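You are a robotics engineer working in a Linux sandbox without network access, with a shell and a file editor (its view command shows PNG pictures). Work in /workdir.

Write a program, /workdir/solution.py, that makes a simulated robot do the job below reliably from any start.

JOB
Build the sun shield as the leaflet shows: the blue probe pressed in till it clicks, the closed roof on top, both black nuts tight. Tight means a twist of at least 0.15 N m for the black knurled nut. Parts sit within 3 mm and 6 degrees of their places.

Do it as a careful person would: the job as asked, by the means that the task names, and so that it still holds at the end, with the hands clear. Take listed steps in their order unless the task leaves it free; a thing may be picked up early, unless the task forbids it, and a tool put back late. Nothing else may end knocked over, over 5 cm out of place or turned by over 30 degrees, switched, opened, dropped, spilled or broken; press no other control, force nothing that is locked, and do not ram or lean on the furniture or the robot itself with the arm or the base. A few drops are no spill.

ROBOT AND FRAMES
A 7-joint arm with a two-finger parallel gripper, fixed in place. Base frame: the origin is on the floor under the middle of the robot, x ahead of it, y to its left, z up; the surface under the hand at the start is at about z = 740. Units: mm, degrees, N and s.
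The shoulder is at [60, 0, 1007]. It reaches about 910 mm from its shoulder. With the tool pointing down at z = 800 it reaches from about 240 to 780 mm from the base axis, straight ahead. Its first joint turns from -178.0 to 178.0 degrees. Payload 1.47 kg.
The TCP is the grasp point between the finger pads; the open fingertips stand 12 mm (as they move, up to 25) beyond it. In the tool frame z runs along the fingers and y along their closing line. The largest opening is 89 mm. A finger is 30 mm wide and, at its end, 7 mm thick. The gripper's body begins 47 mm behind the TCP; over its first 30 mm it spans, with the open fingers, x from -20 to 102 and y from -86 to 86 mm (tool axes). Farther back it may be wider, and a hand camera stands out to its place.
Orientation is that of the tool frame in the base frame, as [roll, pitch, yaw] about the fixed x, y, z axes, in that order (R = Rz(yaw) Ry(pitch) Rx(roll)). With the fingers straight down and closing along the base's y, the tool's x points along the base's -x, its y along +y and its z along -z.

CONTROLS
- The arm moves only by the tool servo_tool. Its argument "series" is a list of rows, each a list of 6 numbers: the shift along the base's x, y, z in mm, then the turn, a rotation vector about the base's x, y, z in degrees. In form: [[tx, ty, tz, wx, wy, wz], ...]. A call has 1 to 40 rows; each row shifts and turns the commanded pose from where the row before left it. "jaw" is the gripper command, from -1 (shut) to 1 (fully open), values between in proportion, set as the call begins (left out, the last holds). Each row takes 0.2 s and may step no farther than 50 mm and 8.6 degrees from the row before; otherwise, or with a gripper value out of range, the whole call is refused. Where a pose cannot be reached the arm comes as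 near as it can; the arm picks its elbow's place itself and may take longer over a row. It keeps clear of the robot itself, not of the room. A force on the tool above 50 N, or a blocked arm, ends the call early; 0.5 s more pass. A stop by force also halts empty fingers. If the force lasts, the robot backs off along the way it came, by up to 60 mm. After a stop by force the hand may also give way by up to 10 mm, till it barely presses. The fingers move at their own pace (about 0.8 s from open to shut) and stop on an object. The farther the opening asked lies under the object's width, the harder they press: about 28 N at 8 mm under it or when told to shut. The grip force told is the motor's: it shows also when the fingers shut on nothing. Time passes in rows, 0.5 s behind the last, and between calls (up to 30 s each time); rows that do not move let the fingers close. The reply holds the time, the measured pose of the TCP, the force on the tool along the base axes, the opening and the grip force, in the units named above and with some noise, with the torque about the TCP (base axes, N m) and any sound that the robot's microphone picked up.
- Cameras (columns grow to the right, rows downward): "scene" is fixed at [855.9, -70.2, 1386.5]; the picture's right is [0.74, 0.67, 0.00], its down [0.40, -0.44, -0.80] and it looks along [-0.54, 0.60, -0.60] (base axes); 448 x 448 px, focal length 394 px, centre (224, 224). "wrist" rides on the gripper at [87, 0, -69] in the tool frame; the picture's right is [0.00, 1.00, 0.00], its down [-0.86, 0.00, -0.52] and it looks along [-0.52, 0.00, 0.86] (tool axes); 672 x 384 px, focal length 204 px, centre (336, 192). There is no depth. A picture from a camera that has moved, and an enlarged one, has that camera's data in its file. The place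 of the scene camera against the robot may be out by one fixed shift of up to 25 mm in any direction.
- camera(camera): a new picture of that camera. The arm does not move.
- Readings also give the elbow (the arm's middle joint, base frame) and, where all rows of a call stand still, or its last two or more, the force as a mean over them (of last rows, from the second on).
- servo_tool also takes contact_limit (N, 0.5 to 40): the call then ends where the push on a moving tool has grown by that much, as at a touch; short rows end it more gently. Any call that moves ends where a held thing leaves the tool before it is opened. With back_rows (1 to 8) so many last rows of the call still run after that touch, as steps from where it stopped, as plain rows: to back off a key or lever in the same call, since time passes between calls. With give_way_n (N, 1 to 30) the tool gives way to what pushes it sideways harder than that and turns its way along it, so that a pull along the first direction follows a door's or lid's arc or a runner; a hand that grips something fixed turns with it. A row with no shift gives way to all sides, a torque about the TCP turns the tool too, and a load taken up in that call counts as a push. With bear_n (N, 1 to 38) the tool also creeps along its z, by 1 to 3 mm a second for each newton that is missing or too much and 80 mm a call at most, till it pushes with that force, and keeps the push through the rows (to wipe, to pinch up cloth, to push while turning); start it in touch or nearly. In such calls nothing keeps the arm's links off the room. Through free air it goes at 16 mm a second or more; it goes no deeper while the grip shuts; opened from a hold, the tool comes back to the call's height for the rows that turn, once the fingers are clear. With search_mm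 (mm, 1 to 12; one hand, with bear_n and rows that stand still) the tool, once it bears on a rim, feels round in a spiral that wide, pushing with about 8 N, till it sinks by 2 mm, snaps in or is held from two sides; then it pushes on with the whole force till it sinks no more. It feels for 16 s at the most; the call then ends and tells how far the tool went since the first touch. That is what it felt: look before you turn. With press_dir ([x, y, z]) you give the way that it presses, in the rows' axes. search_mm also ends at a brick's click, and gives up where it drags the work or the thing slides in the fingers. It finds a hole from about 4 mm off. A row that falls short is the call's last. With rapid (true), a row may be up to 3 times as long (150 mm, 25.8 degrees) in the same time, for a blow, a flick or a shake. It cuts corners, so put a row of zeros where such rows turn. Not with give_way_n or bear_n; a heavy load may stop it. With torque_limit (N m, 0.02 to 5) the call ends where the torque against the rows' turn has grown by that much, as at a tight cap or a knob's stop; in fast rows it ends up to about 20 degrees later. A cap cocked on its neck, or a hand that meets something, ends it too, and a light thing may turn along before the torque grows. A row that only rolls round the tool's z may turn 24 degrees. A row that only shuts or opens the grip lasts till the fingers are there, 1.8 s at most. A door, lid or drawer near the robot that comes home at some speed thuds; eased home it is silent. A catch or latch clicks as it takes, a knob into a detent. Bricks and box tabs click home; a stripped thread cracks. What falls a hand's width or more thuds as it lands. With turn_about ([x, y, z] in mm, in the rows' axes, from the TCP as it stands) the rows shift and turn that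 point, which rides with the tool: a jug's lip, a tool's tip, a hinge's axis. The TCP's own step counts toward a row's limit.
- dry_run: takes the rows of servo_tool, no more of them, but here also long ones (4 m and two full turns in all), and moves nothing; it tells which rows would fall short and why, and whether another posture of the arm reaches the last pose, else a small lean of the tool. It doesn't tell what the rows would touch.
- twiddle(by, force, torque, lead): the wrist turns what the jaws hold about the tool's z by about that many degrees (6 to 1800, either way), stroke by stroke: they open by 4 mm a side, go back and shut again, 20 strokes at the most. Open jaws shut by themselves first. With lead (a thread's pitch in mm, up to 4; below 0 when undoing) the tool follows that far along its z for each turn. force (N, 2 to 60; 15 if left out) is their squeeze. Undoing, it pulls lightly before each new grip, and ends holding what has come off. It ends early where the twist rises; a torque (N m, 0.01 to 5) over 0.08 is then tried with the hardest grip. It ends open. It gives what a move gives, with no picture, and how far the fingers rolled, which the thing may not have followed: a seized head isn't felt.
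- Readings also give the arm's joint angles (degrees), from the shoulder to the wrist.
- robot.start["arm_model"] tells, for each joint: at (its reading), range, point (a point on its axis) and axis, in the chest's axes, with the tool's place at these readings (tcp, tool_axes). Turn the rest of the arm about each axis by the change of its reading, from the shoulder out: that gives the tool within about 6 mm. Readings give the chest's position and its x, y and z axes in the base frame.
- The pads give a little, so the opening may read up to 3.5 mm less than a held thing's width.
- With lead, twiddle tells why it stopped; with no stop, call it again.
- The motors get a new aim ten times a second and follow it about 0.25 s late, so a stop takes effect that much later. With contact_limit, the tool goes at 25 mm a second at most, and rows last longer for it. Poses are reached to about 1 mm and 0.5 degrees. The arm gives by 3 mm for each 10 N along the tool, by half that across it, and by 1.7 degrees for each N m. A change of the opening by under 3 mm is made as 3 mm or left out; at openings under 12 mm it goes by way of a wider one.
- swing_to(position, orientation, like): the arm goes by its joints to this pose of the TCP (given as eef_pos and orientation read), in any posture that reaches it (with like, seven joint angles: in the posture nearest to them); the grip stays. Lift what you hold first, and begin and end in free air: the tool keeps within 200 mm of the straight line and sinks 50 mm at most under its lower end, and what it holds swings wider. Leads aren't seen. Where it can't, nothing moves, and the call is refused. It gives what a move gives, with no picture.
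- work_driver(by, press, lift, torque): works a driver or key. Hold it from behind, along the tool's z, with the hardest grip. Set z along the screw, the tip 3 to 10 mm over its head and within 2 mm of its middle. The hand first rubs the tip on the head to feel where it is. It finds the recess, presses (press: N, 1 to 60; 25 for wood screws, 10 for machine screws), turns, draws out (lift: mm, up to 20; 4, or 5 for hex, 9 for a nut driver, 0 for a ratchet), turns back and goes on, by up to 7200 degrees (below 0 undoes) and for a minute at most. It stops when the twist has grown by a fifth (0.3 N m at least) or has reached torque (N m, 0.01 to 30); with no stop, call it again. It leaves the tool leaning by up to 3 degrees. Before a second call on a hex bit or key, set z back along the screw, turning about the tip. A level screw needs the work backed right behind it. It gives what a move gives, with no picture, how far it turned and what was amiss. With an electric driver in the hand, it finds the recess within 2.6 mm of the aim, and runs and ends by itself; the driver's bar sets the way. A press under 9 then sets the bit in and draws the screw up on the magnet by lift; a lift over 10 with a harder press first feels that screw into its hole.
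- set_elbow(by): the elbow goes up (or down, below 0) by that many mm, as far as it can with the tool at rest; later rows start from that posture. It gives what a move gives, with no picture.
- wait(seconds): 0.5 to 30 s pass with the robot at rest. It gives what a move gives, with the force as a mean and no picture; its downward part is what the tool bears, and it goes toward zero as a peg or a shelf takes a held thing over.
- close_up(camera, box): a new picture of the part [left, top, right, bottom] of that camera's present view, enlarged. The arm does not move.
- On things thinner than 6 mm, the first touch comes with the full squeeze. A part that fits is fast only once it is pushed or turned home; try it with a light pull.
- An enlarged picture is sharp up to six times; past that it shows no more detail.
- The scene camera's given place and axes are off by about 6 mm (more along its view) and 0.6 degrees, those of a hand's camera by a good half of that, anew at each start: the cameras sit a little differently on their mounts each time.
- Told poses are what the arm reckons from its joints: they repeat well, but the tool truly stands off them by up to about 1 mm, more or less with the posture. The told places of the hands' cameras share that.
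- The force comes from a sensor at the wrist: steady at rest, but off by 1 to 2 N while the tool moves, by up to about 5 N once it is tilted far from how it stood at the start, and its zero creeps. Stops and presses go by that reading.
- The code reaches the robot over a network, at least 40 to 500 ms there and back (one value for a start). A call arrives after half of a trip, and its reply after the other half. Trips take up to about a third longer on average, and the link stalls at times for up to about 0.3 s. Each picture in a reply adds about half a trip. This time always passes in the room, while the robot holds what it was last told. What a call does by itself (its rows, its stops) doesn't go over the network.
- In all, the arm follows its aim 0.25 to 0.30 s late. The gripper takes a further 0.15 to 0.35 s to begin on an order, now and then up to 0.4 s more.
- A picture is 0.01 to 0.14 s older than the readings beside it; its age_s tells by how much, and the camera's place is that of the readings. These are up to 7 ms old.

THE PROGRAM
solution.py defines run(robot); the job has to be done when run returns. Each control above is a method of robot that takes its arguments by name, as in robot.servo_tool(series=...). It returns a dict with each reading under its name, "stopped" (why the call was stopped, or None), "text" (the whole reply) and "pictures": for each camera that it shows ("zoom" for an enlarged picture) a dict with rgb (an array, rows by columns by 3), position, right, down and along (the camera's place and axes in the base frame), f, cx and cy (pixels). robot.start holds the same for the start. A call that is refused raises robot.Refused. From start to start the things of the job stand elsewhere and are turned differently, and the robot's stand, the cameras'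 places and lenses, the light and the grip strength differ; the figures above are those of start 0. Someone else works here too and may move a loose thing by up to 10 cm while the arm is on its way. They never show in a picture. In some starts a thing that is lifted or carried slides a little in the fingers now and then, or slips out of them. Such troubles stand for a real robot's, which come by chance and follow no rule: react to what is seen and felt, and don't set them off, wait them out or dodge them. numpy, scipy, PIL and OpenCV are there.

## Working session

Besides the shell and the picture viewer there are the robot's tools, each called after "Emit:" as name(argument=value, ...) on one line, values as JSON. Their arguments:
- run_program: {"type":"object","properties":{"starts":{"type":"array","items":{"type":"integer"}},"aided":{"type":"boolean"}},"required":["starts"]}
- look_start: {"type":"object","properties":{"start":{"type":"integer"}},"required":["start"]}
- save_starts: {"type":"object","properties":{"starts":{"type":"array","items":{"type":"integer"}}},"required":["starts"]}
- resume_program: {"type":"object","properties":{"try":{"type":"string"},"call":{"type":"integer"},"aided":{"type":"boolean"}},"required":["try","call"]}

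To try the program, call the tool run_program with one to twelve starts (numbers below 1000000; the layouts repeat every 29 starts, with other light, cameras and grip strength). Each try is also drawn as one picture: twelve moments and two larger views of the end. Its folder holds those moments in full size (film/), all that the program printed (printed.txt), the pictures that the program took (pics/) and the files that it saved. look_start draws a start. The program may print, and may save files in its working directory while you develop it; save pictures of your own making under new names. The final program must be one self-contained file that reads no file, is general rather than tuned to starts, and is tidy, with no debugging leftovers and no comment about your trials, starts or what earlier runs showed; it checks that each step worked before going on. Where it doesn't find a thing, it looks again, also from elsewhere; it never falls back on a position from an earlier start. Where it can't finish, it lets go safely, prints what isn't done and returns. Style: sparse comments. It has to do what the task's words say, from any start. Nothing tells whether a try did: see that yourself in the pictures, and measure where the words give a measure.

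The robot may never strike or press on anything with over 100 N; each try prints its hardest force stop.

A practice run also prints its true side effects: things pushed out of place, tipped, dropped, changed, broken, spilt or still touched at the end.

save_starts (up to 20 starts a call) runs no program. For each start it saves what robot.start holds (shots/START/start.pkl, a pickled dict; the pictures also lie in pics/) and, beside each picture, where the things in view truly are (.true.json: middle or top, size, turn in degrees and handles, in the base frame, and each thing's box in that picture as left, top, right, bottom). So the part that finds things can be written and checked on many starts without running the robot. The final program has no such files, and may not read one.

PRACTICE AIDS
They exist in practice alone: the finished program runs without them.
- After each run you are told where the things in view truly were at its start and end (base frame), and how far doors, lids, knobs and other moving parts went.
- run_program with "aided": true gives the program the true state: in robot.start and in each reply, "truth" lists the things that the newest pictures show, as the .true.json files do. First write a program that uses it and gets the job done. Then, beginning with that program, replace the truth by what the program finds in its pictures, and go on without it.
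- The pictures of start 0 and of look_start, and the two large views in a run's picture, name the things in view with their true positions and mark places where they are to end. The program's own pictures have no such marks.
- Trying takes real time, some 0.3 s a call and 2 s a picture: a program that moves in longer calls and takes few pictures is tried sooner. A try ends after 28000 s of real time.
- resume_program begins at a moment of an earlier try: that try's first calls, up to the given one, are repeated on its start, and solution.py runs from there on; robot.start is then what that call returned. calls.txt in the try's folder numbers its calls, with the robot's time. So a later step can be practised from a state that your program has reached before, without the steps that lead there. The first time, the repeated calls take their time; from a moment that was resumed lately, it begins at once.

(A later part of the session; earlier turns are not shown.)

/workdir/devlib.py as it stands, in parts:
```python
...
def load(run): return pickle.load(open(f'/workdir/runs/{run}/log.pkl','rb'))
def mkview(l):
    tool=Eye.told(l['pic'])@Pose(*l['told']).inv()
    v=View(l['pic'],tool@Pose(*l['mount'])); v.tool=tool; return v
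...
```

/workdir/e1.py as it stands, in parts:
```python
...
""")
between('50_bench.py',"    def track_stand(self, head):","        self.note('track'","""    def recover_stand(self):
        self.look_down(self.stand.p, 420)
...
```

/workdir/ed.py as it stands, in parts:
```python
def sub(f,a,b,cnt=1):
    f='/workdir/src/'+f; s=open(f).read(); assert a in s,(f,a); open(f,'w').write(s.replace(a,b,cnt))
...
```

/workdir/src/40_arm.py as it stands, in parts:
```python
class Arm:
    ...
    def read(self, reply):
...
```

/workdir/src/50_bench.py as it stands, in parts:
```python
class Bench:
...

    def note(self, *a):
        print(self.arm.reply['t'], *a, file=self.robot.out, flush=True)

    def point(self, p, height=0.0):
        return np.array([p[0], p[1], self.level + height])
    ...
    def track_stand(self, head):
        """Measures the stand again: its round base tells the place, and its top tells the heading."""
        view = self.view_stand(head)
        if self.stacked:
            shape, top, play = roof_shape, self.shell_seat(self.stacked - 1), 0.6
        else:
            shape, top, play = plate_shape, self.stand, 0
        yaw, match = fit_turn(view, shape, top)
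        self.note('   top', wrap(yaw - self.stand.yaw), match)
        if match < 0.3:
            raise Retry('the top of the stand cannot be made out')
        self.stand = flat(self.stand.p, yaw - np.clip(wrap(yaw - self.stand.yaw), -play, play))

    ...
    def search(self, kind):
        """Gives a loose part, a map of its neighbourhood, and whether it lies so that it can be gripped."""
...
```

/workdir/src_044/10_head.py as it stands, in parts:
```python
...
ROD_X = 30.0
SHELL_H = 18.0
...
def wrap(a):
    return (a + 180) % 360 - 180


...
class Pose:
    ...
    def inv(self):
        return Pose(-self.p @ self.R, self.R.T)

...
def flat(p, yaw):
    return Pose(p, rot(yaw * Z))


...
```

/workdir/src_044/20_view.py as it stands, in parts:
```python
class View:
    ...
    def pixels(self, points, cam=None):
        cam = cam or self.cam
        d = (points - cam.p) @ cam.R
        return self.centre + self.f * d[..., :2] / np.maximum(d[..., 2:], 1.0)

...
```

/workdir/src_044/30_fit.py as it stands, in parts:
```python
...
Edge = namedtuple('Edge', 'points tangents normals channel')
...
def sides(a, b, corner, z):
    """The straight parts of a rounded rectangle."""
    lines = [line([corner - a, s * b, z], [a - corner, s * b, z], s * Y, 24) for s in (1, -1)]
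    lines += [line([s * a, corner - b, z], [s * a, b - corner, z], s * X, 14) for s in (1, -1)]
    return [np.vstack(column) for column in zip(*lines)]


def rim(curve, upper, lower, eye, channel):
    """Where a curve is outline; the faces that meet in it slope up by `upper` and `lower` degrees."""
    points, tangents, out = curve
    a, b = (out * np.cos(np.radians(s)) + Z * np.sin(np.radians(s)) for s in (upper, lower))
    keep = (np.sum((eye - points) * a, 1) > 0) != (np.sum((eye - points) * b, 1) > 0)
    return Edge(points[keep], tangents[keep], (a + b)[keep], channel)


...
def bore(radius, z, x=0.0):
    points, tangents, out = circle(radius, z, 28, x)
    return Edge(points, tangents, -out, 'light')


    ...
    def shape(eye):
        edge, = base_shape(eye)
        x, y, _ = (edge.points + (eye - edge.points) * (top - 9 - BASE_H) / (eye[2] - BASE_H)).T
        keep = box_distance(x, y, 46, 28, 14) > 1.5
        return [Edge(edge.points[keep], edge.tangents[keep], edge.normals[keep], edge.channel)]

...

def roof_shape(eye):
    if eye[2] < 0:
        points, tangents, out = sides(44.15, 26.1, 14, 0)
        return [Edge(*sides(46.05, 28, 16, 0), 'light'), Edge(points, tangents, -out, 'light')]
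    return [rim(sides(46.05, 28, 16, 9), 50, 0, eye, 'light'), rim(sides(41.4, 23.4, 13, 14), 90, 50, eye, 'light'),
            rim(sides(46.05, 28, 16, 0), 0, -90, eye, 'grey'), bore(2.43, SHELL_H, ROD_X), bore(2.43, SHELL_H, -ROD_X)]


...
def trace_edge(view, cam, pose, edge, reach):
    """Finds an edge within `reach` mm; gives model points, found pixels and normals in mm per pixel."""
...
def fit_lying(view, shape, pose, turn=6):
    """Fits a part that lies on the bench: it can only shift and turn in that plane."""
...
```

Emit:
run_program(starts=[377,378,379,380,381,382,383,384,385,386,387,388], aided=true)

```text
start 377: the program ran to its end; ended at 1097 s after 470 calls; force stops 0; side effects: none; picture: runs/049_start377/film.png
truly, at the start (base frame, mm): white louvre ring middle [195.0, 510.0, 749.0], turned 85.0 degrees; white louvre ring middle [402.0, 599.0, 749.0], turned 79.0 degrees; white louvre ring middle [517.0, 552.0, 749.0], turned -158.0 degrees; white shield roof middle [622.0, 389.0, 749.0], turned -67.0 degrees; blue air probe middle [417.0, 307.0, 747.0], turned 98.0 degrees; black knurled nut middle [255.0, 412.0, 747.0], turned -58.0 degrees; black knurled nut middle [504.0, 341.0, 747.0], turned 129.0 degrees; shield stand middle [454.0, 423.0, 805.0], turned -45.0 degrees; wooden probe holder middle [468.0, 260.0, 747.0], turned -45.0 degrees
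truly, at the end (base frame, mm): white louvre ring middle [454.0, 423.0, 831.0], turned 135.0 degrees; white louvre ring middle [454.0, 422.0, 813.0], turned 135.0 degrees; white louvre ring middle [454.0, 423.0, 795.0], turned -46.0 degrees; white shield roof middle [454.0, 423.0, 849.0], turned -45.0 degrees; black knurled nut middle [433.0, 444.0, 865.0], turned -116.0 degrees; black knurled nut middle [475.0, 401.0, 865.0], turned 46.0 degrees; shield stand middle [454.0, 423.0, 805.0], turned -46.0 degrees; wooden probe holder middle [468.0, 260.0, 747.0], turned -45.0 degrees; shield leaflet middle [707.0, 684.0, 873.0], turned -42.0 degrees; scrap tray middle [364.0, 753.0, 754.0], turned -45.0 degrees
Trouble with the third ring: the ring has moved.
The sun shield is built.

start 378: the program ran to its end; ended at 982 s after 468 calls; force stops 0; side effects: none; picture: runs/049_start378/film.png
truly, at the start (base frame, mm): white louvre ring middle [211.0, 359.0, 749.0], turned -71.0 degrees; white louvre ring middle [292.0, 587.0, 749.0], turned -5.0 degrees; white louvre ring middle [453.0, 534.0, 749.0], turned -106.0 degrees; white shield roof middle [480.0, 380.0, 749.0], turned -175.0 degrees; blue air probe middle [386.0, 338.0, 747.0], turned 167.0 degrees; black knurled nut middle [380.0, 238.0, 747.0], turned 150.0 degrees; black knurled nut middle [440.0, 295.0, 747.0], turned -71.0 degrees; wooden probe holder middle [327.0, 260.0, 747.0], turned -45.0 degrees
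truly, at the end (base frame, mm): white louvre ring middle [311.0, 424.0, 795.0], turned -46.0 degrees; white louvre ring middle [311.0, 424.0, 813.0], turned 134.0 degrees; white louvre ring middle [311.0, 424.0, 831.0], turned -46.0 degrees; white shield roof middle [311.0, 424.0, 849.0], turned -46.0 degrees; black knurled nut middle [290.0, 445.0, 865.0], turned 122.0 degrees; black knurled nut middle [331.0, 402.0, 865.0], turned -126.0 degrees; shield stand middle [310.0, 423.0, 805.0], turned -46.0 degrees; wooden probe holder middle [327.0, 260.0, 747.0], turned -45.0 degrees; shield leaflet middle [570.0, 688.0, 873.0], turned -48.0 degrees; scrap tray middle [223.0, 753.0, 754.0], turned -45.0 degrees
The sun shield is built.

start 379: the program ran to its end; ended at 952 s after 434 calls; force stops 0; side effects: none; picture: runs/049_start379/film.png
truly, at the start (base frame, mm): white louvre ring middle [140.0, 420.0, 749.0], turned 149.0 degrees; white louvre ring middle [180.0, 601.0, 749.0], turned 70.0 degrees; white louvre ring middle [450.0, 487.0, 749.0], turned 133.0 degrees; white shield roof middle [214.0, 306.0, 749.0], turned 105.0 degrees; blue air probe middle [458.0, 304.0, 747.0], turned 105.0 degrees; black knurled nut middle [224.0, 503.0, 747.0], turned -131.0 degrees; black knurled nut middle [397.0, 223.0, 747.0], turned -155.0 degrees; shield stand middle [313.0, 423.0, 805.0], turned -45.0 degrees; wooden probe holder middle [327.0, 260.0, 747.0], turned -45.0 degrees; scrap tray middle [223.0, 753.0, 754.0], turned -45.0 degrees
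truly, at the end (base frame, mm): white louvre ring middle [312.0, 423.0, 813.0], turned 135.0 degrees; white louvre ring middle [312.0, 423.0, 831.0], turned 135.0 degrees; white louvre ring middle [313.0, 423.0, 795.0], turned 135.0 degrees; white shield roof middle [312.0, 423.0, 849.0], turned 135.0 degrees; black knurled nut middle [333.0, 401.0, 865.0], turned 108.0 degrees; black knurled nut middle [291.0, 444.0, 865.0], turned 96.0 degrees; shield stand middle [312.0, 423.0, 805.0], turned -45.0 degrees; wooden probe holder middle [327.0, 260.0, 747.0], turned -45.0 degrees; shield leaflet middle [550.0, 691.0, 873.0], turned -46.0 degrees; scrap tray middle [223.0, 753.0, 754.0], turned -45.0 degrees
The sun shield is built.

start 380: the program ran to its end; ended at 997 s after 451 calls; force stops 0; side effects: none; picture: runs/049_start380/film.png
truly, at the start (base frame, mm): white louvre ring middle [265.0, 482.0, 749.0], turned -65.0 degrees; white louvre ring middle [357.0, 550.0, 749.0], turned -41.0 degrees; white louvre ring middle [453.0, 593.0, 749.0], turned 117.0 degrees; white shield roof middle [634.0, 423.0, 749.0], turned -164.0 degrees; blue air probe middle [428.0, 283.0, 747.0], turned 40.0 degrees; black knurled nut middle [387.0, 356.0, 747.0], turned -77.0 degrees; black knurled nut middle [586.0, 538.0, 747.0], turned 85.0 degrees; shield stand middle [454.0, 423.0, 805.0], turned -45.0 degrees; wooden probe holder middle [468.0, 260.0, 747.0], turned -45.0 degrees
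truly, at the end (base frame, mm): white louvre ring middle [453.0, 424.0, 831.0], turned -46.0 degrees; white louvre ring middle [454.0, 423.0, 795.0], turned -46.0 degrees; white louvre ring middle [454.0, 423.0, 813.0], turned 134.0 degrees; white shield roof middle [453.0, 424.0, 849.0], turned -46.0 degrees; black knurled nut middle [475.0, 401.0, 865.0], turned 77.0 degrees; black knurled nut middle [433.0, 444.0, 865.0], turned 2.0 degrees; shield stand middle [454.0, 423.0, 805.0], turned -46.0 degrees; wooden probe holder middle [468.0, 260.0, 747.0], turned -45.0 degrees; shield leaflet middle [696.0, 683.0, 873.0], turned -51.0 degrees; scrap tray middle [364.0, 753.0, 754.0], turned -45.0 degrees
The sun shield is built.

start 381: the program ran to its end; ended at 945 s after 470 calls; force stops 0; side effects: none; picture: runs/049_start381/film.png
truly, at the start (base frame, mm): white louvre ring middle [154.0, 549.0, 749.0], turned 116.0 degrees; white louvre ring middle [282.0, 622.0, 749.0], turned 169.0 degrees; white louvre ring middle [312.0, 385.0, 749.0], turned -136.0 degrees; white shield roof middle [502.0, 590.0, 749.0], turned -134.0 degrees; blue air probe middle [238.0, 509.0, 747.0], turned -120.0 degrees; black knurled nut middle [349.0, 305.0, 747.0], turned 117.0 degrees; black knurled nut middle [475.0, 422.0, 747.0], turned 11.0 degrees; wooden probe holder middle [397.0, 331.0, 747.0], turned -45.0 degrees; shield stand middle [383.0, 494.0, 805.0], turned -45.0 degrees
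truly, at the end (base frame, mm): white louvre ring middle [384.0, 494.0, 831.0], turned 135.0 degrees; white louvre ring middle [383.0, 494.0, 813.0], turned -45.0 degrees; white louvre ring middle [383.0, 494.0, 795.0], turned -45.0 degrees; white shield roof middle [383.0, 494.0, 849.0], turned -45.0 degrees; black knurled nut middle [362.0, 515.0, 865.0], turned 75.0 degrees; black knurled nut middle [404.0, 472.0, 865.0], turned 50.0 degrees; shield stand middle [383.0, 494.0, 805.0], turned -45.0 degrees; wooden probe holder middle [397.0, 331.0, 747.0], turned -45.0 degrees; scrap tray middle [293.0, 824.0, 754.0], turned -45.0 degrees; shield leaflet middle [645.0, 769.0, 873.0], turned -43.0 degrees
Trouble with the second nut: the top of the stand cannot be made out.
The sun shield is built.

start 382: the program ran to its end; ended at 969 s after 489 calls; force stops 0; side effects: none; picture: runs/049_start382/film.png
truly, at the start (base frame, mm): white louvre ring middle [207.0, 510.0, 749.0], turned -42.0 degrees; white louvre ring middle [315.0, 550.0, 749.0], turned 57.0 degrees; white louvre ring middle [307.0, 330.0, 749.0], turned -44.0 degrees; white shield roof middle [479.0, 520.0, 749.0], turned 38.0 degrees; blue air probe middle [547.0, 332.0, 747.0], turned -21.0 degrees; black knurled nut middle [269.0, 433.0, 747.0], turned -58.0 degrees; black knurled nut middle [524.0, 290.0, 747.0], turned 140.0 degrees; wooden probe holder middle [433.0, 225.0, 747.0], turned -45.0 degrees
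truly, at the end (base frame, mm): white louvre ring middle [418.0, 387.0, 831.0], turned -44.0 degrees; white louvre ring middle [418.0, 387.0, 813.0], turned 136.0 degrees; white louvre ring middle [418.0, 387.0, 795.0], turned -44.0 degrees; white shield roof middle [418.0, 387.0, 849.0], turned 136.0 degrees; black knurled nut middle [396.0, 408.0, 865.0], turned -153.0 degrees; black knurled nut middle [439.0, 366.0, 865.0], turned 57.0 degrees; shield stand middle [418.0, 387.0, 805.0], turned -44.0 degrees; wooden probe holder middle [433.0, 225.0, 747.0], turned -45.0 degrees; shield leaflet middle [665.0, 651.0, 873.0], turned -49.0 degrees; scrap tray middle [329.0, 718.0, 754.0], turned -45.0 degrees
Trouble with the first ring: the ring has moved.
Trouble with the first nut: it slipped out of the fingers.
The sun shield is built.

start 383: the program ran to its end; ended at 957 s after 470 calls; force stops 0; side effects: none; picture: runs/049_start383/film.png
truly, at the start (base frame, mm): white louvre ring middle [395.0, 248.0, 749.0], turned 111.0 degrees; white louvre ring middle [578.0, 457.0, 749.0], turned 139.0 degrees; white louvre ring middle [380.0, 446.0, 749.0], turned -94.0 degrees; white shield roof middle [691.0, 314.0, 749.0], turned 10.0 degrees; blue air probe middle [509.0, 73.0, 747.0], turned -1.0 degrees; black knurled nut middle [342.0, 356.0, 747.0], turned -28.0 degrees; black knurled nut middle [556.0, 222.0, 747.0], turned -61.0 degrees; wooden probe holder middle [503.0, 154.0, 747.0], turned -45.0 degrees
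truly, at the end (base frame, mm): white louvre ring middle [490.0, 317.0, 795.0], turned -45.0 degrees; white louvre ring middle [490.0, 317.0, 813.0], turned 135.0 degrees; white louvre ring middle [490.0, 317.0, 831.0], turned 135.0 degrees; white shield roof middle [490.0, 317.0, 849.0], turned -45.0 degrees; black knurled nut middle [468.0, 338.0, 865.0], turned -79.0 degrees; black knurled nut middle [511.0, 296.0, 865.0], turned -17.0 degrees; shield stand middle [489.0, 317.0, 805.0], turned -45.0 degrees; wooden probe holder middle [503.0, 154.0, 747.0], turned -45.0 degrees; shield leaflet middle [736.0, 573.0, 873.0], turned -44.0 degrees; scrap tray middle [400.0, 647.0, 754.0], turned -45.0 degrees
The sun shield is built.

start 384: the program ran to its end; ended at 947 s after 451 calls; force stops 0; side effects: none; picture: runs/049_start384/film.png
truly, at the start (base frame, mm): white louvre ring middle [489.0, 508.0, 749.0], turned 155.0 degrees; white louvre ring middle [192.0, 425.0, 749.0], turned 26.0 degrees; white louvre ring middle [274.0, 515.0, 749.0], turned -50.0 degrees; white shield roof middle [501.0, 363.0, 749.0], turned -40.0 degrees; blue air probe middle [608.0, 403.0, 747.0], turned 8.0 degrees; black knurled nut middle [347.0, 620.0, 747.0], turned 53.0 degrees; black knurled nut middle [524.0, 430.0, 747.0], turned 40.0 degrees; wooden probe holder middle [397.0, 260.0, 747.0], turned -45.0 degrees; shield stand middle [383.0, 423.0, 805.0], turned -45.0 degrees
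truly, at the end (base frame, mm): white louvre ring middle [384.0, 423.0, 795.0], turned -45.0 degrees; white louvre ring middle [383.0, 423.0, 831.0], turned 135.0 degrees; white louvre ring middle [383.0, 423.0, 813.0], turned -45.0 degrees; white shield roof middle [383.0, 423.0, 849.0], turned 135.0 degrees; black knurled nut middle [362.0, 444.0, 865.0], turned 1.0 degrees; black knurled nut middle [405.0, 402.0, 865.0], turned 3.0 degrees; shield stand middle [383.0, 423.0, 805.0], turned -44.0 degrees; wooden probe holder middle [397.0, 260.0, 747.0], turned -45.0 degrees; scrap tray middle [293.0, 753.0, 754.0], turned -45.0 degrees; shield leaflet middle [648.0, 701.0, 873.0], turned -42.0 degrees
The sun shield is built.

start 385: the program ran to its end; ended at 1013 s after 478 calls; force stops 0; side effects: none; picture: runs/049_start385/film.png
truly, at the start (base frame, mm): white louvre ring middle [283.0, 480.0, 749.0], turned -78.0 degrees; white louvre ring middle [584.0, 545.0, 749.0], turned 169.0 degrees; white louvre ring middle [331.0, 658.0, 749.0], turned 89.0 degrees; white shield roof middle [541.0, 407.0, 749.0], turned 157.0 degrees; blue air probe middle [644.0, 403.0, 747.0], turned -71.0 degrees; black knurled nut middle [552.0, 633.0, 747.0], turned -87.0 degrees; black knurled nut middle [561.0, 302.0, 747.0], turned 7.0 degrees; wooden probe holder middle [468.0, 331.0, 747.0], turned -45.0 degrees; shield stand middle [454.0, 494.0, 805.0], turned -45.0 degrees
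truly, at the end (base frame, mm): white louvre ring middle [454.0, 493.0, 795.0], turned -44.0 degrees; white louvre ring middle [454.0, 493.0, 831.0], turned -44.0 degrees; white louvre ring middle [454.0, 493.0, 813.0], turned 136.0 degrees; white shield roof middle [453.0, 494.0, 849.0], turned -44.0 degrees; black knurled nut middle [475.0, 472.0, 865.0], turned -140.0 degrees; black knurled nut middle [432.0, 514.0, 865.0], turned -36.0 degrees; shield stand middle [454.0, 493.0, 805.0], turned -45.0 degrees; wooden probe holder middle [468.0, 331.0, 747.0], turned -45.0 degrees; shield leaflet middle [688.0, 747.0, 873.0], turned -41.0 degrees; scrap tray middle [364.0, 824.0, 754.0], turned -45.0 degrees
The sun shield is built.

start 386: the program ran to its end; ended at 948 s after 476 calls; force stops 0; side effects: none; picture: runs/049_start386/film.png
truly, at the start (base frame, mm): white louvre ring middle [193.0, 586.0, 749.0], turned 62.0 degrees; white louvre ring middle [348.0, 640.0, 749.0], turned 42.0 degrees; white louvre ring middle [529.0, 475.0, 749.0], turned 29.0 degrees; white shield roof middle [308.0, 373.0, 749.0], turned 84.0 degrees; blue air probe middle [463.0, 573.0, 747.0], turned 3.0 degrees; black knurled nut middle [444.0, 306.0, 747.0], turned -36.0 degrees; black knurled nut middle [489.0, 393.0, 747.0], turned -43.0 degrees; wooden probe holder middle [397.0, 331.0, 747.0], turned -45.0 degrees; shield stand middle [383.0, 494.0, 805.0], turned -45.0 degrees
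truly, at the end (base frame, mm): white louvre ring middle [383.0, 494.0, 831.0], turned 137.0 degrees; white louvre ring middle [383.0, 494.0, 813.0], turned 137.0 degrees; white louvre ring middle [383.0, 494.0, 795.0], turned 137.0 degrees; white shield roof middle [383.0, 493.0, 849.0], turned 136.0 degrees; black knurled nut middle [361.0, 515.0, 865.0], turned -167.0 degrees; black knurled nut middle [405.0, 473.0, 865.0], turned -80.0 degrees; shield stand middle [383.0, 494.0, 805.0], turned -44.0 degrees; wooden probe holder middle [397.0, 331.0, 747.0], turned -45.0 degrees; shield leaflet middle [634.0, 755.0, 873.0], turned -44.0 degrees; scrap tray middle [293.0, 824.0, 754.0], turned -45.0 degrees
Trouble with the probe: the probe has moved.
The sun shield is built.

start 387: the program ran to its end; ended at 1017 s after 488 calls; force stops 0; side effects: none; picture: runs/049_start387/film.png
truly, at the start (base frame, mm): white louvre ring middle [203.0, 457.0, 749.0], turned 141.0 degrees; white louvre ring middle [244.0, 309.0, 749.0], turned 92.0 degrees; white louvre ring middle [340.0, 551.0, 749.0], turned -131.0 degrees; white shield roof middle [449.0, 480.0, 749.0], turned 126.0 degrees; blue air probe middle [447.0, 260.0, 747.0], turned 140.0 degrees; black knurled nut middle [509.0, 318.0, 747.0], turned -101.0 degrees; black knurled nut middle [460.0, 338.0, 747.0], turned 143.0 degrees; wooden probe holder middle [362.0, 225.0, 747.0], turned -45.0 degrees; shield stand middle [348.0, 387.0, 805.0], turned -45.0 degrees
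truly, at the end (base frame, mm): white louvre ring middle [347.0, 388.0, 813.0], turned 134.0 degrees; white louvre ring middle [347.0, 388.0, 795.0], turned 134.0 degrees; white louvre ring middle [347.0, 388.0, 831.0], turned -46.0 degrees; white shield roof middle [347.0, 388.0, 849.0], turned 134.0 degrees; black knurled nut middle [326.0, 410.0, 865.0], turned -140.0 degrees; black knurled nut middle [367.0, 366.0, 865.0], turned 87.0 degrees; shield stand middle [346.0, 388.0, 805.0], turned -46.0 degrees; wooden probe holder middle [362.0, 225.0, 747.0], turned -45.0 degrees; scrap tray middle [258.0, 718.0, 754.0], turned -45.0 degrees; shield leaflet middle [616.0, 665.0, 873.0], turned -45.0 degrees
Trouble with the probe: the probe has moved.
Trouble with the probe: it slipped out of the fingers.
The sun shield is built.

start 388: the program ran to its end; ended at 934 s after 429 calls; force stops 0; side effects: none; picture: runs/049_start388/film.png
truly, at the start (base frame, mm): white louvre ring middle [290.0, 303.0, 749.0], turned 135.0 degrees; white louvre ring middle [268.0, 583.0, 749.0], turned 54.0 degrees; white louvre ring middle [208.0, 409.0, 749.0], turned 16.0 degrees; white shield roof middle [568.0, 335.0, 749.0], turned -11.0 degrees; blue air probe middle [351.0, 324.0, 747.0], turned 147.0 degrees; black knurled nut middle [489.0, 170.0, 747.0], turned 172.0 degrees; black knurled nut middle [310.0, 461.0, 747.0], turned -66.0 degrees; shield stand middle [419.0, 387.0, 805.0], turned -45.0 degrees; wooden probe holder middle [433.0, 225.0, 747.0], turned -45.0 degrees
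truly, at the end (base frame, mm): white louvre ring middle [419.0, 388.0, 795.0], turned 135.0 degrees; white louvre ring middle [419.0, 388.0, 831.0], turned 135.0 degrees; white louvre ring middle [419.0, 388.0, 813.0], turned 135.0 degrees; white shield roof middle [419.0, 388.0, 849.0], turned 135.0 degrees; black knurled nut middle [397.0, 409.0, 865.0], turned 132.0 degrees; black knurled nut middle [440.0, 367.0, 865.0], turned -128.0 degrees; shield stand middle [418.0, 388.0, 805.0], turned -45.0 degrees; wooden probe holder middle [433.0, 225.0, 747.0], turned -45.0 degrees; scrap tray middle [329.0, 718.0, 754.0], turned -45.0 degrees; shield leaflet middle [685.0, 667.0, 873.0], turned -43.0 degrees
The sun shield is built.
```

```bash
cd /workdir && cp -r src src_049 && grep -n " top \| track \| recover " runs/049_start381/trace.txt | tail -14; grep -c "high route" runs/049*/trace.txt; for d in runs/049*; do echo $d $(grep " top " $d/trace.txt | awk '{printf "%.2f ", $4}'); done; cat show.py
```

```text
356:386.2 track [-0.11  0.42  0.  ] 1.0
357:386.2    top 0.10355281455639442 0.8863636363636364
407:439.2 track [-0.01 -0.21  0.  ] 1.0
408:439.2    top 0.09210815179253018 0.553030303030303
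483:651.8 track [ 0.51 -0.18  0.  ] 1.0
484:651.8    top -0.47199710005210704 0.5757575757575758
490:655.0 track [ 0.02 -0.02  0.  ] 1.0
491:655.0    top -0.510631508327549 0.6893939393939394
538:706.0 track [-0.13  0.11  0.  ] 1.0
539:706.0    top -0.5891752017624867 0.2727272727272727
542:707.6 track [ 0.12 -0.19  0.  ] 1.0
543:707.6    top -0.5199888096294671 0.36363636363636365
614:943.3 track [-0.76  0.25  0.  ] 1.0
615:943.3    top -0.29039347993619913 0.4772727272727273
runs/049_start377/trace.txt:0
runs/049_start378/trace.txt:0
runs/049_start379/trace.txt:0
runs/049_start380/trace.txt:0
runs/049_start381/trace.txt:0
runs/049_start382/trace.txt:0
runs/049_start383/trace.txt:0
runs/049_start384/trace.txt:0
runs/049_start385/trace.txt:0
runs/049_start386/trace.txt:0
runs/049_start387/trace.txt:0
runs/049_start388/trace.txt:0
runs/049_start377 0.92 0.92 0.92 0.91 0.90 0.93 0.92 0.89 0.66 0.69 0.68 0.48 0.49
runs/049_start378 0.92 0.92 0.92 0.90 0.92 0.89 0.92 0.67 0.68 0.67 0.49 0.49
runs/049_start379 0.91 0.92 0.91 0.91 0.91 0.91 0.89 0.65 0.69 0.70 0.50 0.52
runs/049_start380 0.93 0.92 0.92 0.91 0.91 0.89 0.89 0.65 0.70 0.69 0.47 0.51
runs/049_start381 0.95 0.92 0.91 0.92 0.92 0.90 0.89 0.55 0.58 0.69 0.27 0.36 0.48
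runs/049_start382 0.92 0.93 0.92 0.93 0.89 0.90 0.92 0.91 0.90 0.92 0.71 0.70 0.73 0.57 0.53
runs/049_start383 0.92 0.92 0.92 0.91 0.89 0.89 0.88 0.68 0.68 0.70 0.49 0.49
runs/049_start384 0.95 0.92 0.93 0.91 0.92 0.79 0.89 0.64 0.70 0.69 0.48 0.50
runs/049_start385 0.95 0.93 0.92 0.91 0.89 0.89 0.89 0.69 0.70 0.70 0.53 0.55
runs/049_start386 0.92 0.92 0.92 0.93 0.92 0.89 0.84 0.80 0.88 0.65 0.75 0.73 0.48 0.53
runs/049_start387 0.92 0.92 0.92 0.93 0.92 0.93 0.93 0.90 0.92 0.89 0.89 0.67 0.68 0.71 0.48 0.51
runs/049_start388 0.93 0.93 0.93 0.89 0.94 0.92 0.89 0.68 0.71 0.70 0.48 0.49
import pickle,sys,numpy as np,cv2
from PIL import Image
def grid(ims,out,cols=3,scale=1,labels=None):
    ims=[cv2.resize(np.ascontiguousarray(i),None,fx=scale,fy=scale,interpolation=cv2.INTER_AREA if scale<1 else cv2.INTER_CUBIC) for i in ims]
    h=max(i.shape[0] for i in ims);w=max(i.shape[1] for i in ims)
    W=np.zeros((h*((len(ims)+cols-1)//cols),w*cols,3),'u1')
    for k,i in enumerate(ims):
        i=i.copy(); cv2.putText(i,str(labels[k] if labels else k),(2,12),0,.45,(255,0,255))
        W[k//cols*h:k//cols*h+i.shape[0],k%cols*w:k%cols*w+i.shape[1]]=i
    Image.fromarray(W).save(out)
if __name__=='__main__':
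    L=pickle.load(open(sys.argv[1],'rb'))
    idx=eval(sys.argv[2]) if len(sys.argv)>2 else range(len(L))
    grid([L[i]['pic']['rgb'] for i in idx],'pics/a.png',int(sys.argv[3]) if len(sys.argv)>3 else 3,float(sys.argv[4]) if len(sys.argv)>4 else 1,[f"{i} {L[i]['tag']}" for i in idx])
```

```bash
cd /workdir && sed -n 533,545p runs/049_start381/trace.txt | cut -c1-200; sed -n 404,409p runs/049_start381/trace.txt | cut -c1-200
```

```text
701.6 held [-0.07  0.06 27.9 ] [ 0.1  -0.03 -0.01  0.03  0.61 -0.  ] 0.87 [ 0.11 -0.03 -0.01  0.03  0.61 -0.  ] 0.87
404 703.3 servo hold_still<jaws<release {'jaw': -0.24} [362.9, 514.8, 891.0] [179.8, 0.3, 45.1] F [-0.67, 0.47, -0.03] [-0.05, -0.11, 0.01] w 34.0 0.0 [55 29  6 91 -3 61 16] 
405 704.6 servo go<rise<travel  [362.8, 514.8, 946.5] [179.8, 0.3, 45.1] F [-1.1, 0.0, -0.4] [0.01, -0.18, 0.01] w 34.0 0.2 [55 26  6 86 -3 69 16] 
406 706.0 swing swing<reach<travel  [324.0, 436.8, 965.1] [-179.9, -4.0, 45.0] F [-0.7, 0.2, 0.3] [-0.04, -0.09, 0.0] w 34.0 0.0 [ 60   5  -1 112  -1  59  15] 
407    pic 109 close<view_stand<track_stand
706.0 track [-0.13  0.11  0.  ] 1.0
706.0    top -0.5891752017624867 0.2727272727272727
408 707.6 swing swing<reach<travel  [324.2, 437.2, 965.3] [180.0, -3.9, 45.0] F [-0.8, 0.4, 0.2] [-0.05, -0.12, 0.0] w 34.0 0.1 [ 60   5  -1 112  -1  59  15] 
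409    pic 110 close<view_stand<track_stand
707.6 track [ 0.12 -0.19  0.  ] 1.0
707.6    top -0.5199888096294671 0.36363636363636365
410 709.7 swing swing<reach<travel  [376.5, 531.9, 952.5] [179.9, 0.2, 45.1] F [-0.7, 0.0, -0.5] [0.01, -0.11, 0.0] w 34.0 0.0 [59 31  0 78  0 72 14] 
411    pic 111 close<see_nut<nut_on
303 437.9 servo go<rise<travel  [404.8, 472.4, 945.7] [-179.7, 0.3, 44.9] F [-0.6, -0.1, -0.6] [0.02, -0.1, 0.0] w 33.2 0.0 [40 24 17 90 -7 68 13] 
304 439.2 swing swing<reach<travel  [324.0, 437.5, 964.9] [-180.0, -4.2, 45.0] F [-0.3, -0.1, 0.0] [0.02, -0.06, -0.01] w 33.6 0.1 [ 60   5  -1 112  -1  59  15] 
305    pic 87 close<view_stand<track_stand
439.2 track [-0.01 -0.21  0.  ] 1.0
439.2    top 0.09210815179253018 0.553030303030303
306 440.8 swing swing<reach<travel  [419.0, 490.5, 952.5] [-179.9, 0.1, 45.1] F [-0.7, -0.2, -0.4] [0.04, -0.12, 0.01] w 33.6 0.0 [55 28 -2 82  1 70  8] 
```

```bash
cd /workdir && python3 show.py runs/049_start381/log.pkl "[87,109,110,111]" 2 1
```

```text
(no output)
```

View /workdir/pics/a.png

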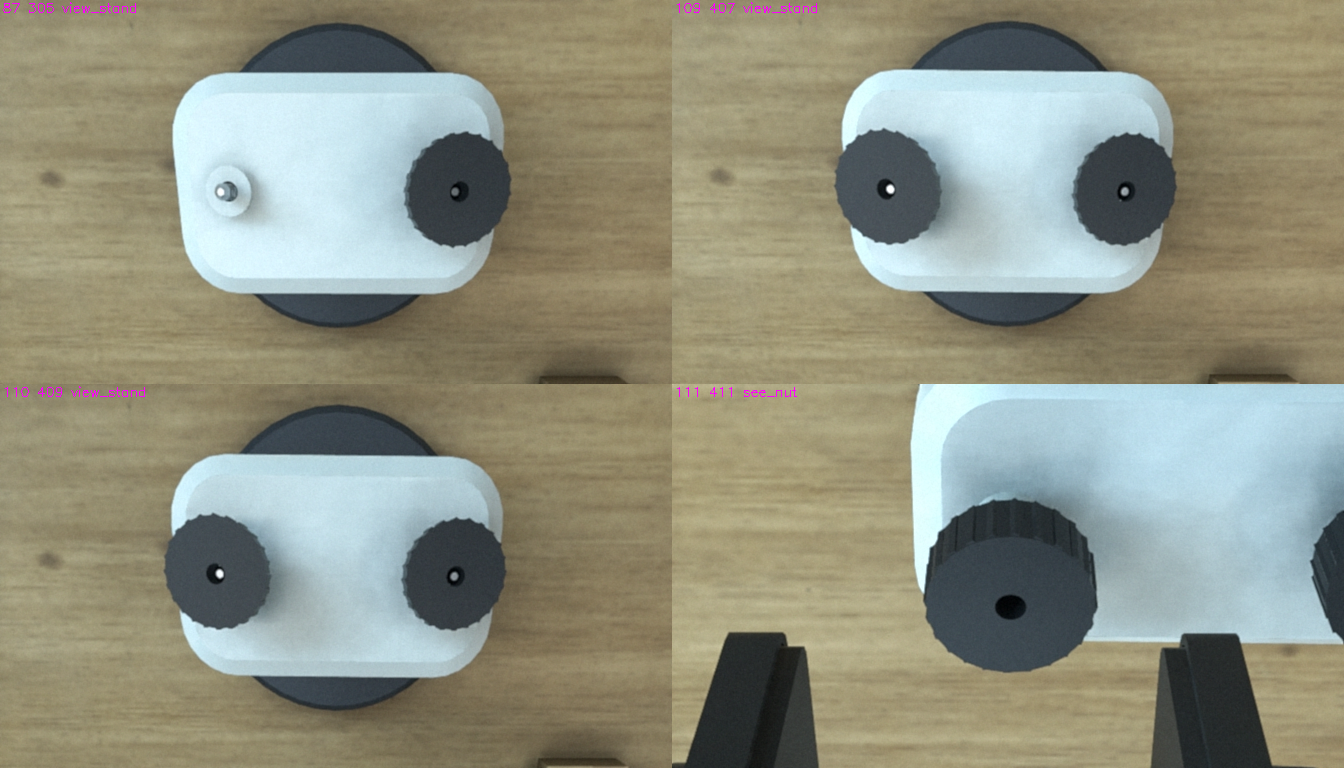

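```bash
cd /workdir && cat devlib.py; cat t_stand3.py | head -50
```

```text
import pickle,json,glob,sys
exec(''.join(open(f).read() for f in sorted(glob.glob('/workdir/src/[1-8]*.py'))))
from show import grid
np.set_printoptions(precision=2,suppress=True,linewidth=200)
def load(run): return pickle.load(open(f'/workdir/runs/{run}/log.pkl','rb'))
def mkview(l):
    tool=Eye.told(l['pic'])@Pose(*l['told']).inv()
    v=View(l['pic'],tool@Pose(*l['mount'])); v.tool=tool; return v
def overlay(v,pose,shape,im=None,col=(255,0,0),up=1):
    if im is None: im=cv2.resize(v.rgb.astype('u1'),None,fx=up,fy=up,interpolation=cv2.INTER_CUBIC)
    for e in shape(pose.inv()(v.cam.p)):
        if len(e.points):
            for q in (v.pixels(pose(e.points))+.5)*up-.5: cv2.circle(im,(int(q[0]*16),int(q[1]*16)),16,col,-1,cv2.LINE_AA,4)
    return im
from devlib import *
ims=[];tags=[]
for r in range(232,242):
    L=load('040_start%d'%r); o=[]; first=None
    for i,l in enumerate(L):
        t=[t for t in (l['truth'] or []) if 'air probe' in t['name'] and t.get('tilt')==0 and t['centre'][2]<800]
        if t and 'locate' in l['tag']:
            v=mkview(l); p=Pose(*l['fit'][1:])
            if v.cam.p[2]>1000:
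                q,m=fit_probe(v,Pose([p.p[0]+3,p.p[1]+2,748],rot(90*Y))); first=q; o.append('| %.2f z%d'%(m,q.p[2]-740))
            else:
                q,m=fit_lying(v,probe_shape,first,0.01); o.append('%.2f(%.1f)'%(m,np.linalg.norm(q.p-first.p)))
                if r in(233,236) and len(ims)<(3 if r==233 else 6): ims.append(overlay(v,q,probe_shape)); tags.append(str(i))
    print(r,*o[:16])
grid(ims,'pics/a.png',3,.65,tags)
```

```bash
cd /workdir && cat > t_top.py <<'E'
from devlib import *
import re
def res(v,pose,shape):
    out=[]
    for e in shape(pose.inv()(v.cam.p)):
        if not len(e.points): continue
        pts,found,across=trace_edge(v,v.cam,pose,e,0.7)
        miss=np.sum((v.pixels(pose(pts))-found)*across,1)
        for name,sel in (('y+',pts[:,1]>27),('y-',pts[:,1]<-27),('x',abs(pts[:,0])>45),('o',(abs(pts[:,1])<27)&(abs(pts[:,0])<45))):
            if sel.any(): out.append('%s n%d z%d %.2f'%(name,sel.sum(),pts[sel][0,2],np.median(miss[sel])))
    return out
for run in sys.argv[1:]:
    L=load(run); T=open(f'runs/{run}/trace.txt').read()
    for l in L:
        if 'view_stand' not in l['tag'] or not l['truth']: continue
        roof=[t for t in l['truth'] if 'roof' in t['name'] and t['centre'][2]>840]
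        if not roof: continue
        v=mkview(l); c=np.array(roof[0]['centre'])
        lv=float(re.search(r' stand \[[^\]]*?([\d.]+) *\]',T).group(1))
        g=flat([c[0],c[1],lv+100],-45)
        p,m=fit_lying(v,roof_shape,g)
        print(run[-3:],l['n'],lv,round(m,2),res(v,p,roof_shape))
E
python3 t_top.py 049_start381 049_start380
```

```text
381 265 741.21 0.79 ['y+ n24 z9 -0.17', 'y- n24 z9 -0.17', 'x n14 z9 -0.03', 'o n28 z18 0.21', 'o n25 z18 0.08']
381 267 741.21 0.89 ['y+ n24 z9 -0.12', 'y- n24 z9 -0.40', 'x n28 z9 -0.23', 'o n24 z18 0.08', 'o n28 z18 0.10']
381 305 741.21 0.55 ['y+ n24 z9 -0.10', 'y- n24 z9 -0.46', 'x n18 z9 -0.05', 'o n6 z18 -0.17', 'o n27 z18 0.17']
381 368 741.21 0.58 ['y+ n24 z9 -0.10', 'y- n24 z9 -0.42', 'x n19 z9 -0.03', 'o n10 z18 -0.44', 'o n28 z18 0.18']
381 372 741.21 0.69 ['y+ n24 z9 -0.10', 'y- n24 z9 -0.33', 'x n20 z9 -0.06', 'o n11 z18 0.10', 'o n28 z18 0.15']
381 407 741.21 0.27 ['y+ n24 z9 -0.04', 'y- n24 z9 -0.50', 'x n11 z9 -0.07', 'o n14 z18 -0.88', 'o n9 z18 -0.89']
381 409 741.21 0.36 ['y+ n24 z9 -0.04', 'y- n24 z9 -0.47', 'x n10 z9 -0.24', 'o n13 z18 -0.43', 'o n8 z18 -0.97']
381 468 741.21 0.48 ['y+ n24 z9 -0.06', 'y- n24 z9 -0.38', 'x n14 z9 -0.27', 'o n11 z18 0.01', 'o n14 z18 -0.31']
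380 243 741.47 0.78 ['y+ n24 z9 -0.10', 'y- n24 z9 -0.05', 'x n14 z9 0.02', 'o n24 z18 0.07', 'o n28 z18 0.18']
380 245 741.47 0.89 ['y+ n24 z9 -0.26', 'y- n24 z9 -0.16', 'x n28 z9 -0.15', 'o n26 z18 0.04', 'o n26 z18 0.07']
380 286 741.47 0.65 ['y+ n24 z9 -0.12', 'y- n24 z9 -0.21', 'x n17 z9 -0.05', 'o n5 z18 -0.49', 'o n28 z18 0.12']
380 346 741.47 0.7 ['y+ n24 z9 -0.15', 'y- n24 z9 -0.17', 'x n19 z9 -0.04', 'o n9 z18 -0.32', 'o n28 z18 0.14']
380 350 741.47 0.69 ['y+ n24 z9 -0.11', 'y- n24 z9 -0.13', 'x n19 z9 -0.03', 'o n7 z18 -0.42', 'o n28 z18 0.16']
380 390 741.47 0.47 ['y+ n24 z9 -0.09', 'y- n24 z9 -0.16', 'x n11 z9 -0.05', 'o n10 z18 -0.40', 'o n7 z18 -0.10']
380 449 741.47 0.51 ['y+ n24 z9 -0.07', 'y- n24 z9 -0.28', 'x n13 z9 -0.20', 'o n6 z18 -0.30', 'o n13 z18 -0.12']
```

```bash
cd /workdir && cat > t_top2.py <<'E'
from devlib import *
import re
for run in sys.argv[1:]:
    L=load(run); T=open(f'runs/{run}/trace.txt').read()
    for l in L:
        if 'view_stand' not in l['tag'] or not l['truth']: continue
        roof=[t for t in l['truth'] if 'roof' in t['name'] and t['centre'][2]>840]
        if not roof or sum('nut' in t['name'] and t['centre'][2]>840 for t in l['truth'])<2: continue
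        v=mkview(l); c=np.array(roof[0]['centre'])
        lv=float(re.search(r' stand \[[^\]]*?([\d.]+) *\]',T).group(1))
        o=[]
        for t in range(-80,91,10):
            p,m=fit_lying(v,roof_shape,flat([c[0],c[1],lv+100],-45+t)); o.append('%.2f%s'%(m,'*' if abs(wrap(p.yaw+45))<2 else ''))
        print(run[-3:],l['n'],*o)
E
python3 t_top2.py 049_start381 049_start380 049_start377 049_start384
```

```text
381 407 0.11 0.11 0.12 0.13 0.08 0.20 0.20 0.27* 0.27* 0.27* 0.16 0.17 0.14 0.15 0.13 0.11 0.14 0.08
381 409 0.14 0.09 0.14 0.14 0.09 0.19 0.20 0.38* 0.36* 0.36* 0.17 0.19 0.14 0.14 0.15 0.09 0.11 0.07
381 468 0.11 0.09 0.13 0.07 0.09 0.20 0.18 0.48* 0.48* 0.48* 0.16 0.18 0.11 0.14 0.14 0.08 0.12 0.08
380 390 0.13 0.12 0.10 0.12 0.09 0.16 0.14 0.47* 0.47* 0.48* 0.18 0.14 0.09 0.20 0.17 0.10 0.12 0.08
380 449 0.15 0.11 0.12 0.14 0.08 0.15 0.14 0.51* 0.51* 0.51* 0.16 0.17 0.14 0.12 0.11 0.08 0.17 0.07
377 408 0.11 0.08 0.09 0.11 0.11 0.20 0.12 0.48* 0.48* 0.48* 0.15 0.13 0.14 0.13 0.10 0.13 0.15 0.06
377 468 0.12 0.08 0.12 0.08 0.07 0.14 0.13 0.49* 0.49* 0.49* 0.20 0.14 0.12 0.14 0.09 0.10 0.14 0.10
384 389 0.11 0.11 0.12 0.08 0.05 0.11 0.17 0.48* 0.48* 0.48* 0.18 0.11 0.10 0.09 0.13 0.11 0.12 0.10
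384 449 0.14 0.08 0.11 0.08 0.08 0.13 0.17 0.50* 0.50* 0.50* 0.14 0.15 0.13 0.10 0.14 0.11 0.14 0.10
```

```bash
cd /workdir && cat ed.py && python3 - <<'E'
from ed import *
sub('src/30_fit.py','''def roof_shape(eye):
    if eye[2] < 0:
        points, tangents, out = sides(44.15, 26.1, 14, 0)
        return [Edge(*sides(46.05, 28, 16, 0), 'light'), Edge(points, tangents, -out, 'light')]
    return [rim(sides(46.05, 28, 16, 9), 50, 0, eye, 'light'), rim(sides(41.4, 23.4, 13, 14), 90, 50, eye, 'light'),
            rim(sides(46.05, 28, 16, 0), 0, -90, eye, 'grey'), bore(2.43, SHELL_H, ROD_X), bore(2.43, SHELL_H, -ROD_X)]
''','''def outline_shape(eye):
    return [rim(sides(46.05, 28, 16, 9), 50, 0, eye, 'light'), rim(sides(41.4, 23.4, 13, 14), 90, 50, eye, 'light')]


def roof_shape(eye):
    if eye[2] < 0:
        points, tangents, out = sides(44.15, 26.1, 14, 0)
        return [Edge(*sides(46.05, 28, 16, 0), 'light'), Edge(points, tangents, -out, 'light')]
    return [*outline_shape(eye), rim(sides(46.05, 28, 16, 0), 0, -90, eye, 'grey'),
            bore(2.43, SHELL_H, ROD_X), bore(2.43, SHELL_H, -ROD_X)]
''')
E
cat > t_top3.py <<'E'
from devlib import *
import re
for run in sys.argv[1:]:
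    L=load(run); T=open(f'runs/{run}/trace.txt').read(); o=[]
    for l in L:
        if 'view_stand' not in l['tag'] or not l['truth']: continue
        sh=[t for t in l['truth'] if ('roof' in t['name'] or 'ring' in t['name']) and t['centre'][2]>790]
        if not sh: continue
        t0=max(sh,key=lambda t:t['centre'][2]); n=round((t0['centre'][2]-795)/18)
        v=mkview(l); c=np.array(t0['centre'])
        lv=float(re.search(r' stand \[[^\]]*?([\d.]+) *\]',T).group(1))
        g=lambda t:flat([c[0],c[1],lv+46+18*n],-45+t)
        p,m=fit_lying(v,roof_shape,g(0)); q,m2=fit_lying(v,outline_shape,g(0))
        false=0
        if n==3:
            for t in (-80,-60,-40,-30,-20,20,30,40,60,90):
                r,m3=fit_lying(v,outline_shape,g(t))
                if abs(wrap(r.yaw+45))>2: false=max(false,m3)
        o.append('%d %.2f>%.2f d%.2f f%.2f |'%(n,m,m2,wrap(q.yaw-p.yaw),false))
    print(run[-3:],*o)
E
python3 t_top3.py 049_start381 049_start380 049_start377 049_start384 049_start386 049_start382
```

```text
def sub(f,a,b,cnt=1):
    f='/workdir/src/'+f; s=open(f).read(); assert a in s,(f,a); open(f,'w').write(s.replace(a,b,cnt))
def between(f,a,b,new):
    f='/workdir/src/'+f; s=open(f).read(); i=s.index(a); j=s.index(b,i+1) if b else len(s); open(f,'w').write(s[:i]+new+s[j:])Traceback (most recent call last):
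  File "<stdin>", line 2, in <module>
  File "/workdir/ed.py", line 2, in sub
    f='/workdir/src/'+f; s=open(f).read(); assert a in s,(f,a); open(f,'w').write(s.replace(a,b,cnt))
                           ~~~~^^^
FileNotFoundError: [Errno 2] No such file or directory: '/workdir/src/src/30_fit.py'
Traceback (most recent call last):
  File "/workdir/t_top3.py", line 13, in <module>
    p,m=fit_lying(v,roof_shape,g(0)); q,m2=fit_lying(v,outline_shape,g(0))
                                                       ^^^^^^^^^^^^^
NameError: name 'outline_shape' is not defined
```

```bash
cd /workdir && python3 - <<'E'
from ed import *
sub('30_fit.py','''def roof_shape(eye):
    if eye[2] < 0:
        points, tangents, out = sides(44.15, 26.1, 14, 0)
        return [Edge(*sides(46.05, 28, 16, 0), 'light'), Edge(points, tangents, -out, 'light')]
    return [rim(sides(46.05, 28, 16, 9), 50, 0, eye, 'light'), rim(sides(41.4, 23.4, 13, 14), 90, 50, eye, 'light'),
            rim(sides(46.05, 28, 16, 0), 0, -90, eye, 'grey'), bore(2.43, SHELL_H, ROD_X), bore(2.43, SHELL_H, -ROD_X)]
''','''def outline_shape(eye):
    return [rim(sides(46.05, 28, 16, 9), 50, 0, eye, 'light'), rim(sides(41.4, 23.4, 13, 14), 90, 50, eye, 'light')]


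def roof_shape(eye):
    if eye[2] < 0:
        points, tangents, out = sides(44.15, 26.1, 14, 0)
        return [Edge(*sides(46.05, 28, 16, 0), 'light'), Edge(points, tangents, -out, 'light')]
    return [*outline_shape(eye), rim(sides(46.05, 28, 16, 0), 0, -90, eye, 'grey'),
            bore(2.43, SHELL_H, ROD_X), bore(2.43, SHELL_H, -ROD_X)]
''')
E
python3 t_top3.py 049_start381 049_start380 049_start377 049_start384 049_start386 049_start382
```

```text
381 0 0.92>0.97 d-0.06 f0.00 | 0 0.92>0.84 d-0.00 f0.00 | 1 0.94>1.00 d0.10 f0.00 | 1 0.92>1.00 d-0.03 f0.00 | 2 0.91>1.00 d0.09 f0.00 | 2 0.90>1.00 d0.08 f0.00 | 3 0.79>0.82 d0.03 f0.22 | 3 0.89>0.80 d0.01 f0.24 | 3 0.55>0.63 d-0.17 f0.20 | 3 0.58>0.64 d-0.12 f0.17 | 3 0.69>0.88 d-0.06 f0.21 | 3 0.27>0.39 d-0.00 f0.18 | 3 0.36>0.55 d-0.02 f0.18 | 3 0.48>0.72 d-0.00 f0.22 |
380 0 0.90>1.00 d-0.08 f0.00 | 0 0.91>1.00 d-0.01 f0.00 | 1 0.90>1.00 d-0.06 f0.00 | 1 0.91>1.00 d-0.11 f0.00 | 2 0.91>1.00 d0.04 f0.00 | 2 0.89>1.00 d-0.02 f0.00 | 3 0.78>0.82 d0.02 f0.22 | 3 0.89>1.00 d0.02 f0.24 | 3 0.65>0.86 d-0.10 f0.20 | 3 0.70>0.88 d-0.07 f0.25 | 3 0.69>0.88 d-0.06 f0.28 | 3 0.47>0.76 d0.00 f0.20 | 3 0.51>0.79 d0.00 f0.20 |
377 0 0.90>1.00 d-0.07 f0.00 | 0 0.91>1.00 d-0.01 f0.00 | 1 0.91>1.00 d-0.03 f0.00 | 1 0.90>1.00 d-0.01 f0.00 | 1 0.91>1.00 d-0.03 f0.00 | 1 0.93>1.00 d-0.05 f0.00 | 2 0.92>1.00 d0.00 f0.00 | 2 0.92>1.00 d0.02 f0.00 | 3 0.80>0.82 d-0.01 f0.21 | 3 0.89>1.00 d-0.00 f0.26 | 3 0.66>0.86 d-0.01 f0.24 | 3 0.69>0.88 d-0.01 f0.25 | 3 0.68>0.88 d0.00 f0.28 | 3 0.48>0.76 d-0.02 f0.20 | 3 0.49>0.79 d-0.00 f0.18 |
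384 0 0.92>1.00 d-0.17 f0.00 | 0 0.91>0.99 d-0.14 f0.00 | 1 0.93>1.00 d0.01 f0.00 | 1 0.92>1.00 d0.04 f0.00 | 2 0.81>0.82 d0.00 f0.00 | 2 0.79>0.82 d-0.08 f0.00 | 3 0.79>0.82 d0.08 f0.20 | 3 0.89>1.00 d-0.01 f0.22 | 3 0.64>0.84 d-0.01 f0.22 | 3 0.70>0.89 d-0.13 f0.26 | 3 0.69>0.89 d-0.00 f0.26 | 3 0.48>0.76 d0.02 f0.18 | 3 0.50>0.79 d0.03 f0.18 |
386 0 0.93>1.00 d-0.04 f0.00 | 0 0.89>0.99 d-0.02 f0.00 | 1 0.93>1.00 d-0.16 f0.00 | 1 0.84>0.74 d0.04 f0.00 | 2 0.92>1.00 d-0.22 f0.00 | 2 0.80>0.82 d0.13 f0.00 | 3 0.77>0.82 d0.12 f0.24 | 3 0.88>1.00 d-0.12 f0.25 | 3 0.65>0.86 d-0.11 f0.21 | 3 0.75>0.89 d-0.19 f0.22 | 3 0.73>0.91 d-0.01 f0.26 | 3 0.48>0.72 d0.02 f0.20 | 3 0.53>0.78 d-0.02 f0.20 |
382 0 0.90>0.99 d-0.03 f0.00 | 0 0.89>0.97 d-0.06 f0.00 | 1 0.89>1.00 d0.06 f0.00 | 1 0.90>1.00 d0.02 f0.00 | 2 0.91>1.00 d-0.01 f0.00 | 2 0.92>1.00 d-0.04 f0.00 | 3 0.82>0.82 d0.02 f0.25 | 3 0.91>1.00 d-0.00 f0.24 | 3 0.90>1.00 d-0.01 f0.25 | 3 0.92>1.00 d0.01 f0.21 | 3 0.71>0.87 d0.01 f0.25 | 3 0.70>0.89 d-0.01 f0.24 | 3 0.73>0.89 d0.00 f0.25 | 3 0.57>0.78 d0.01 f0.21 | 3 0.54>0.79 d0.01 f0.22 |
```

```bash
cd /workdir && python3 - <<'E'
from ed import *
sub('50_bench.py',"shape, top, play = roof_shape, self.shell_seat","shape, top, play = outline_shape, self.shell_seat")
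E
cat > final.py <<'E'
import glob,re
parts=[]
for f in sorted(glob.glob('/workdir/src/[1-8]*.py')):
    s=open(f).read()
    s=s.replace("    def note(self, *a):\n        print(self.arm.reply['t'], *a, file=self.robot.out, flush=True)\n\n","")
    s=''.join(l for l in s.splitlines(True) if not re.match(r"\s*(self\.note\b|self\.(bench\.)?robot\.log\[)",l))
    parts.append(s.strip('\n'))
open('/workdir/solution.py','w').write('\n\n\n'.join(parts)+'\n')
E
python3 final.py && python3 -m py_compile solution.py && grep -n "note\|\.log\[\|truth\|open(" solution.py; wc solution.py; awk 'length>120{print FILENAME": "FNR": "length}' solution.py; python3 -m pyflakes solution.py 2>&1 | head; python3 -m pycodestyle --version; grep -n "#" solution.py
```

```text
 1636  9444 76805 solution.py
solution.py: 225: 124
solution.py: 268: 123
solution.py: 270: 121
solution.py: 290: 123
solution.py: 409: 125
solution.py: 560: 122
solution.py: 610: 124
solution.py: 623: 126
solution.py: 628: 121
solution.py: 694: 121
solution.py: 1142: 121
solution.py: 1145: 121
solution.py: 1191: 129
solution.py: 1332: 126
solution.py: 1525: 122
python3.13: No module named pyflakes
15:# Part dimensions in mm; heights are above the bench.
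30:# Shifts along and across the line of the rods, and turns, to try when a part does not go in.
33:# How far a held part may have slid down in the fingers, and tipped.
306:# A shape maps the camera's place, in the part's frame, to the edges that show from there.
307:# Across an edge, its channel falls in the direction of the normal.
558:        self.low[2:4], self.high[2] = (-40, 36), 40  # keeps the elbow up, and from locking straight
765:# For each kind of part: how to spot it, its edges, how to fit it whichever way up, its radius and the box round it.
773:# A grip that is not `ready` for assembly serves to roll the part over through the tool poses in `roll`,
774:# or else to carry it to a better place on the bench.
852:                # Off centre, so that the gripper's body fits between the rods.
887:            # Close to the robot's body, a slanted hand only gets up if it turns upright.
1068:            # A shell on its back looks like one that floats level, lower than anything that could bear it.
1193:        # The fingers centre the part along their closing line.
1230:            # Seen nearly end on, its distance is too vague to trust a small change.
1291:                # The part may have slid down in the fingers.
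1454:        # Seeing the socket in the same picture as the probe cancels the arm's error in this posture.
1548:            # The knurl has eight flats, which grip best.
python3.13: No module named pycodestyle
```

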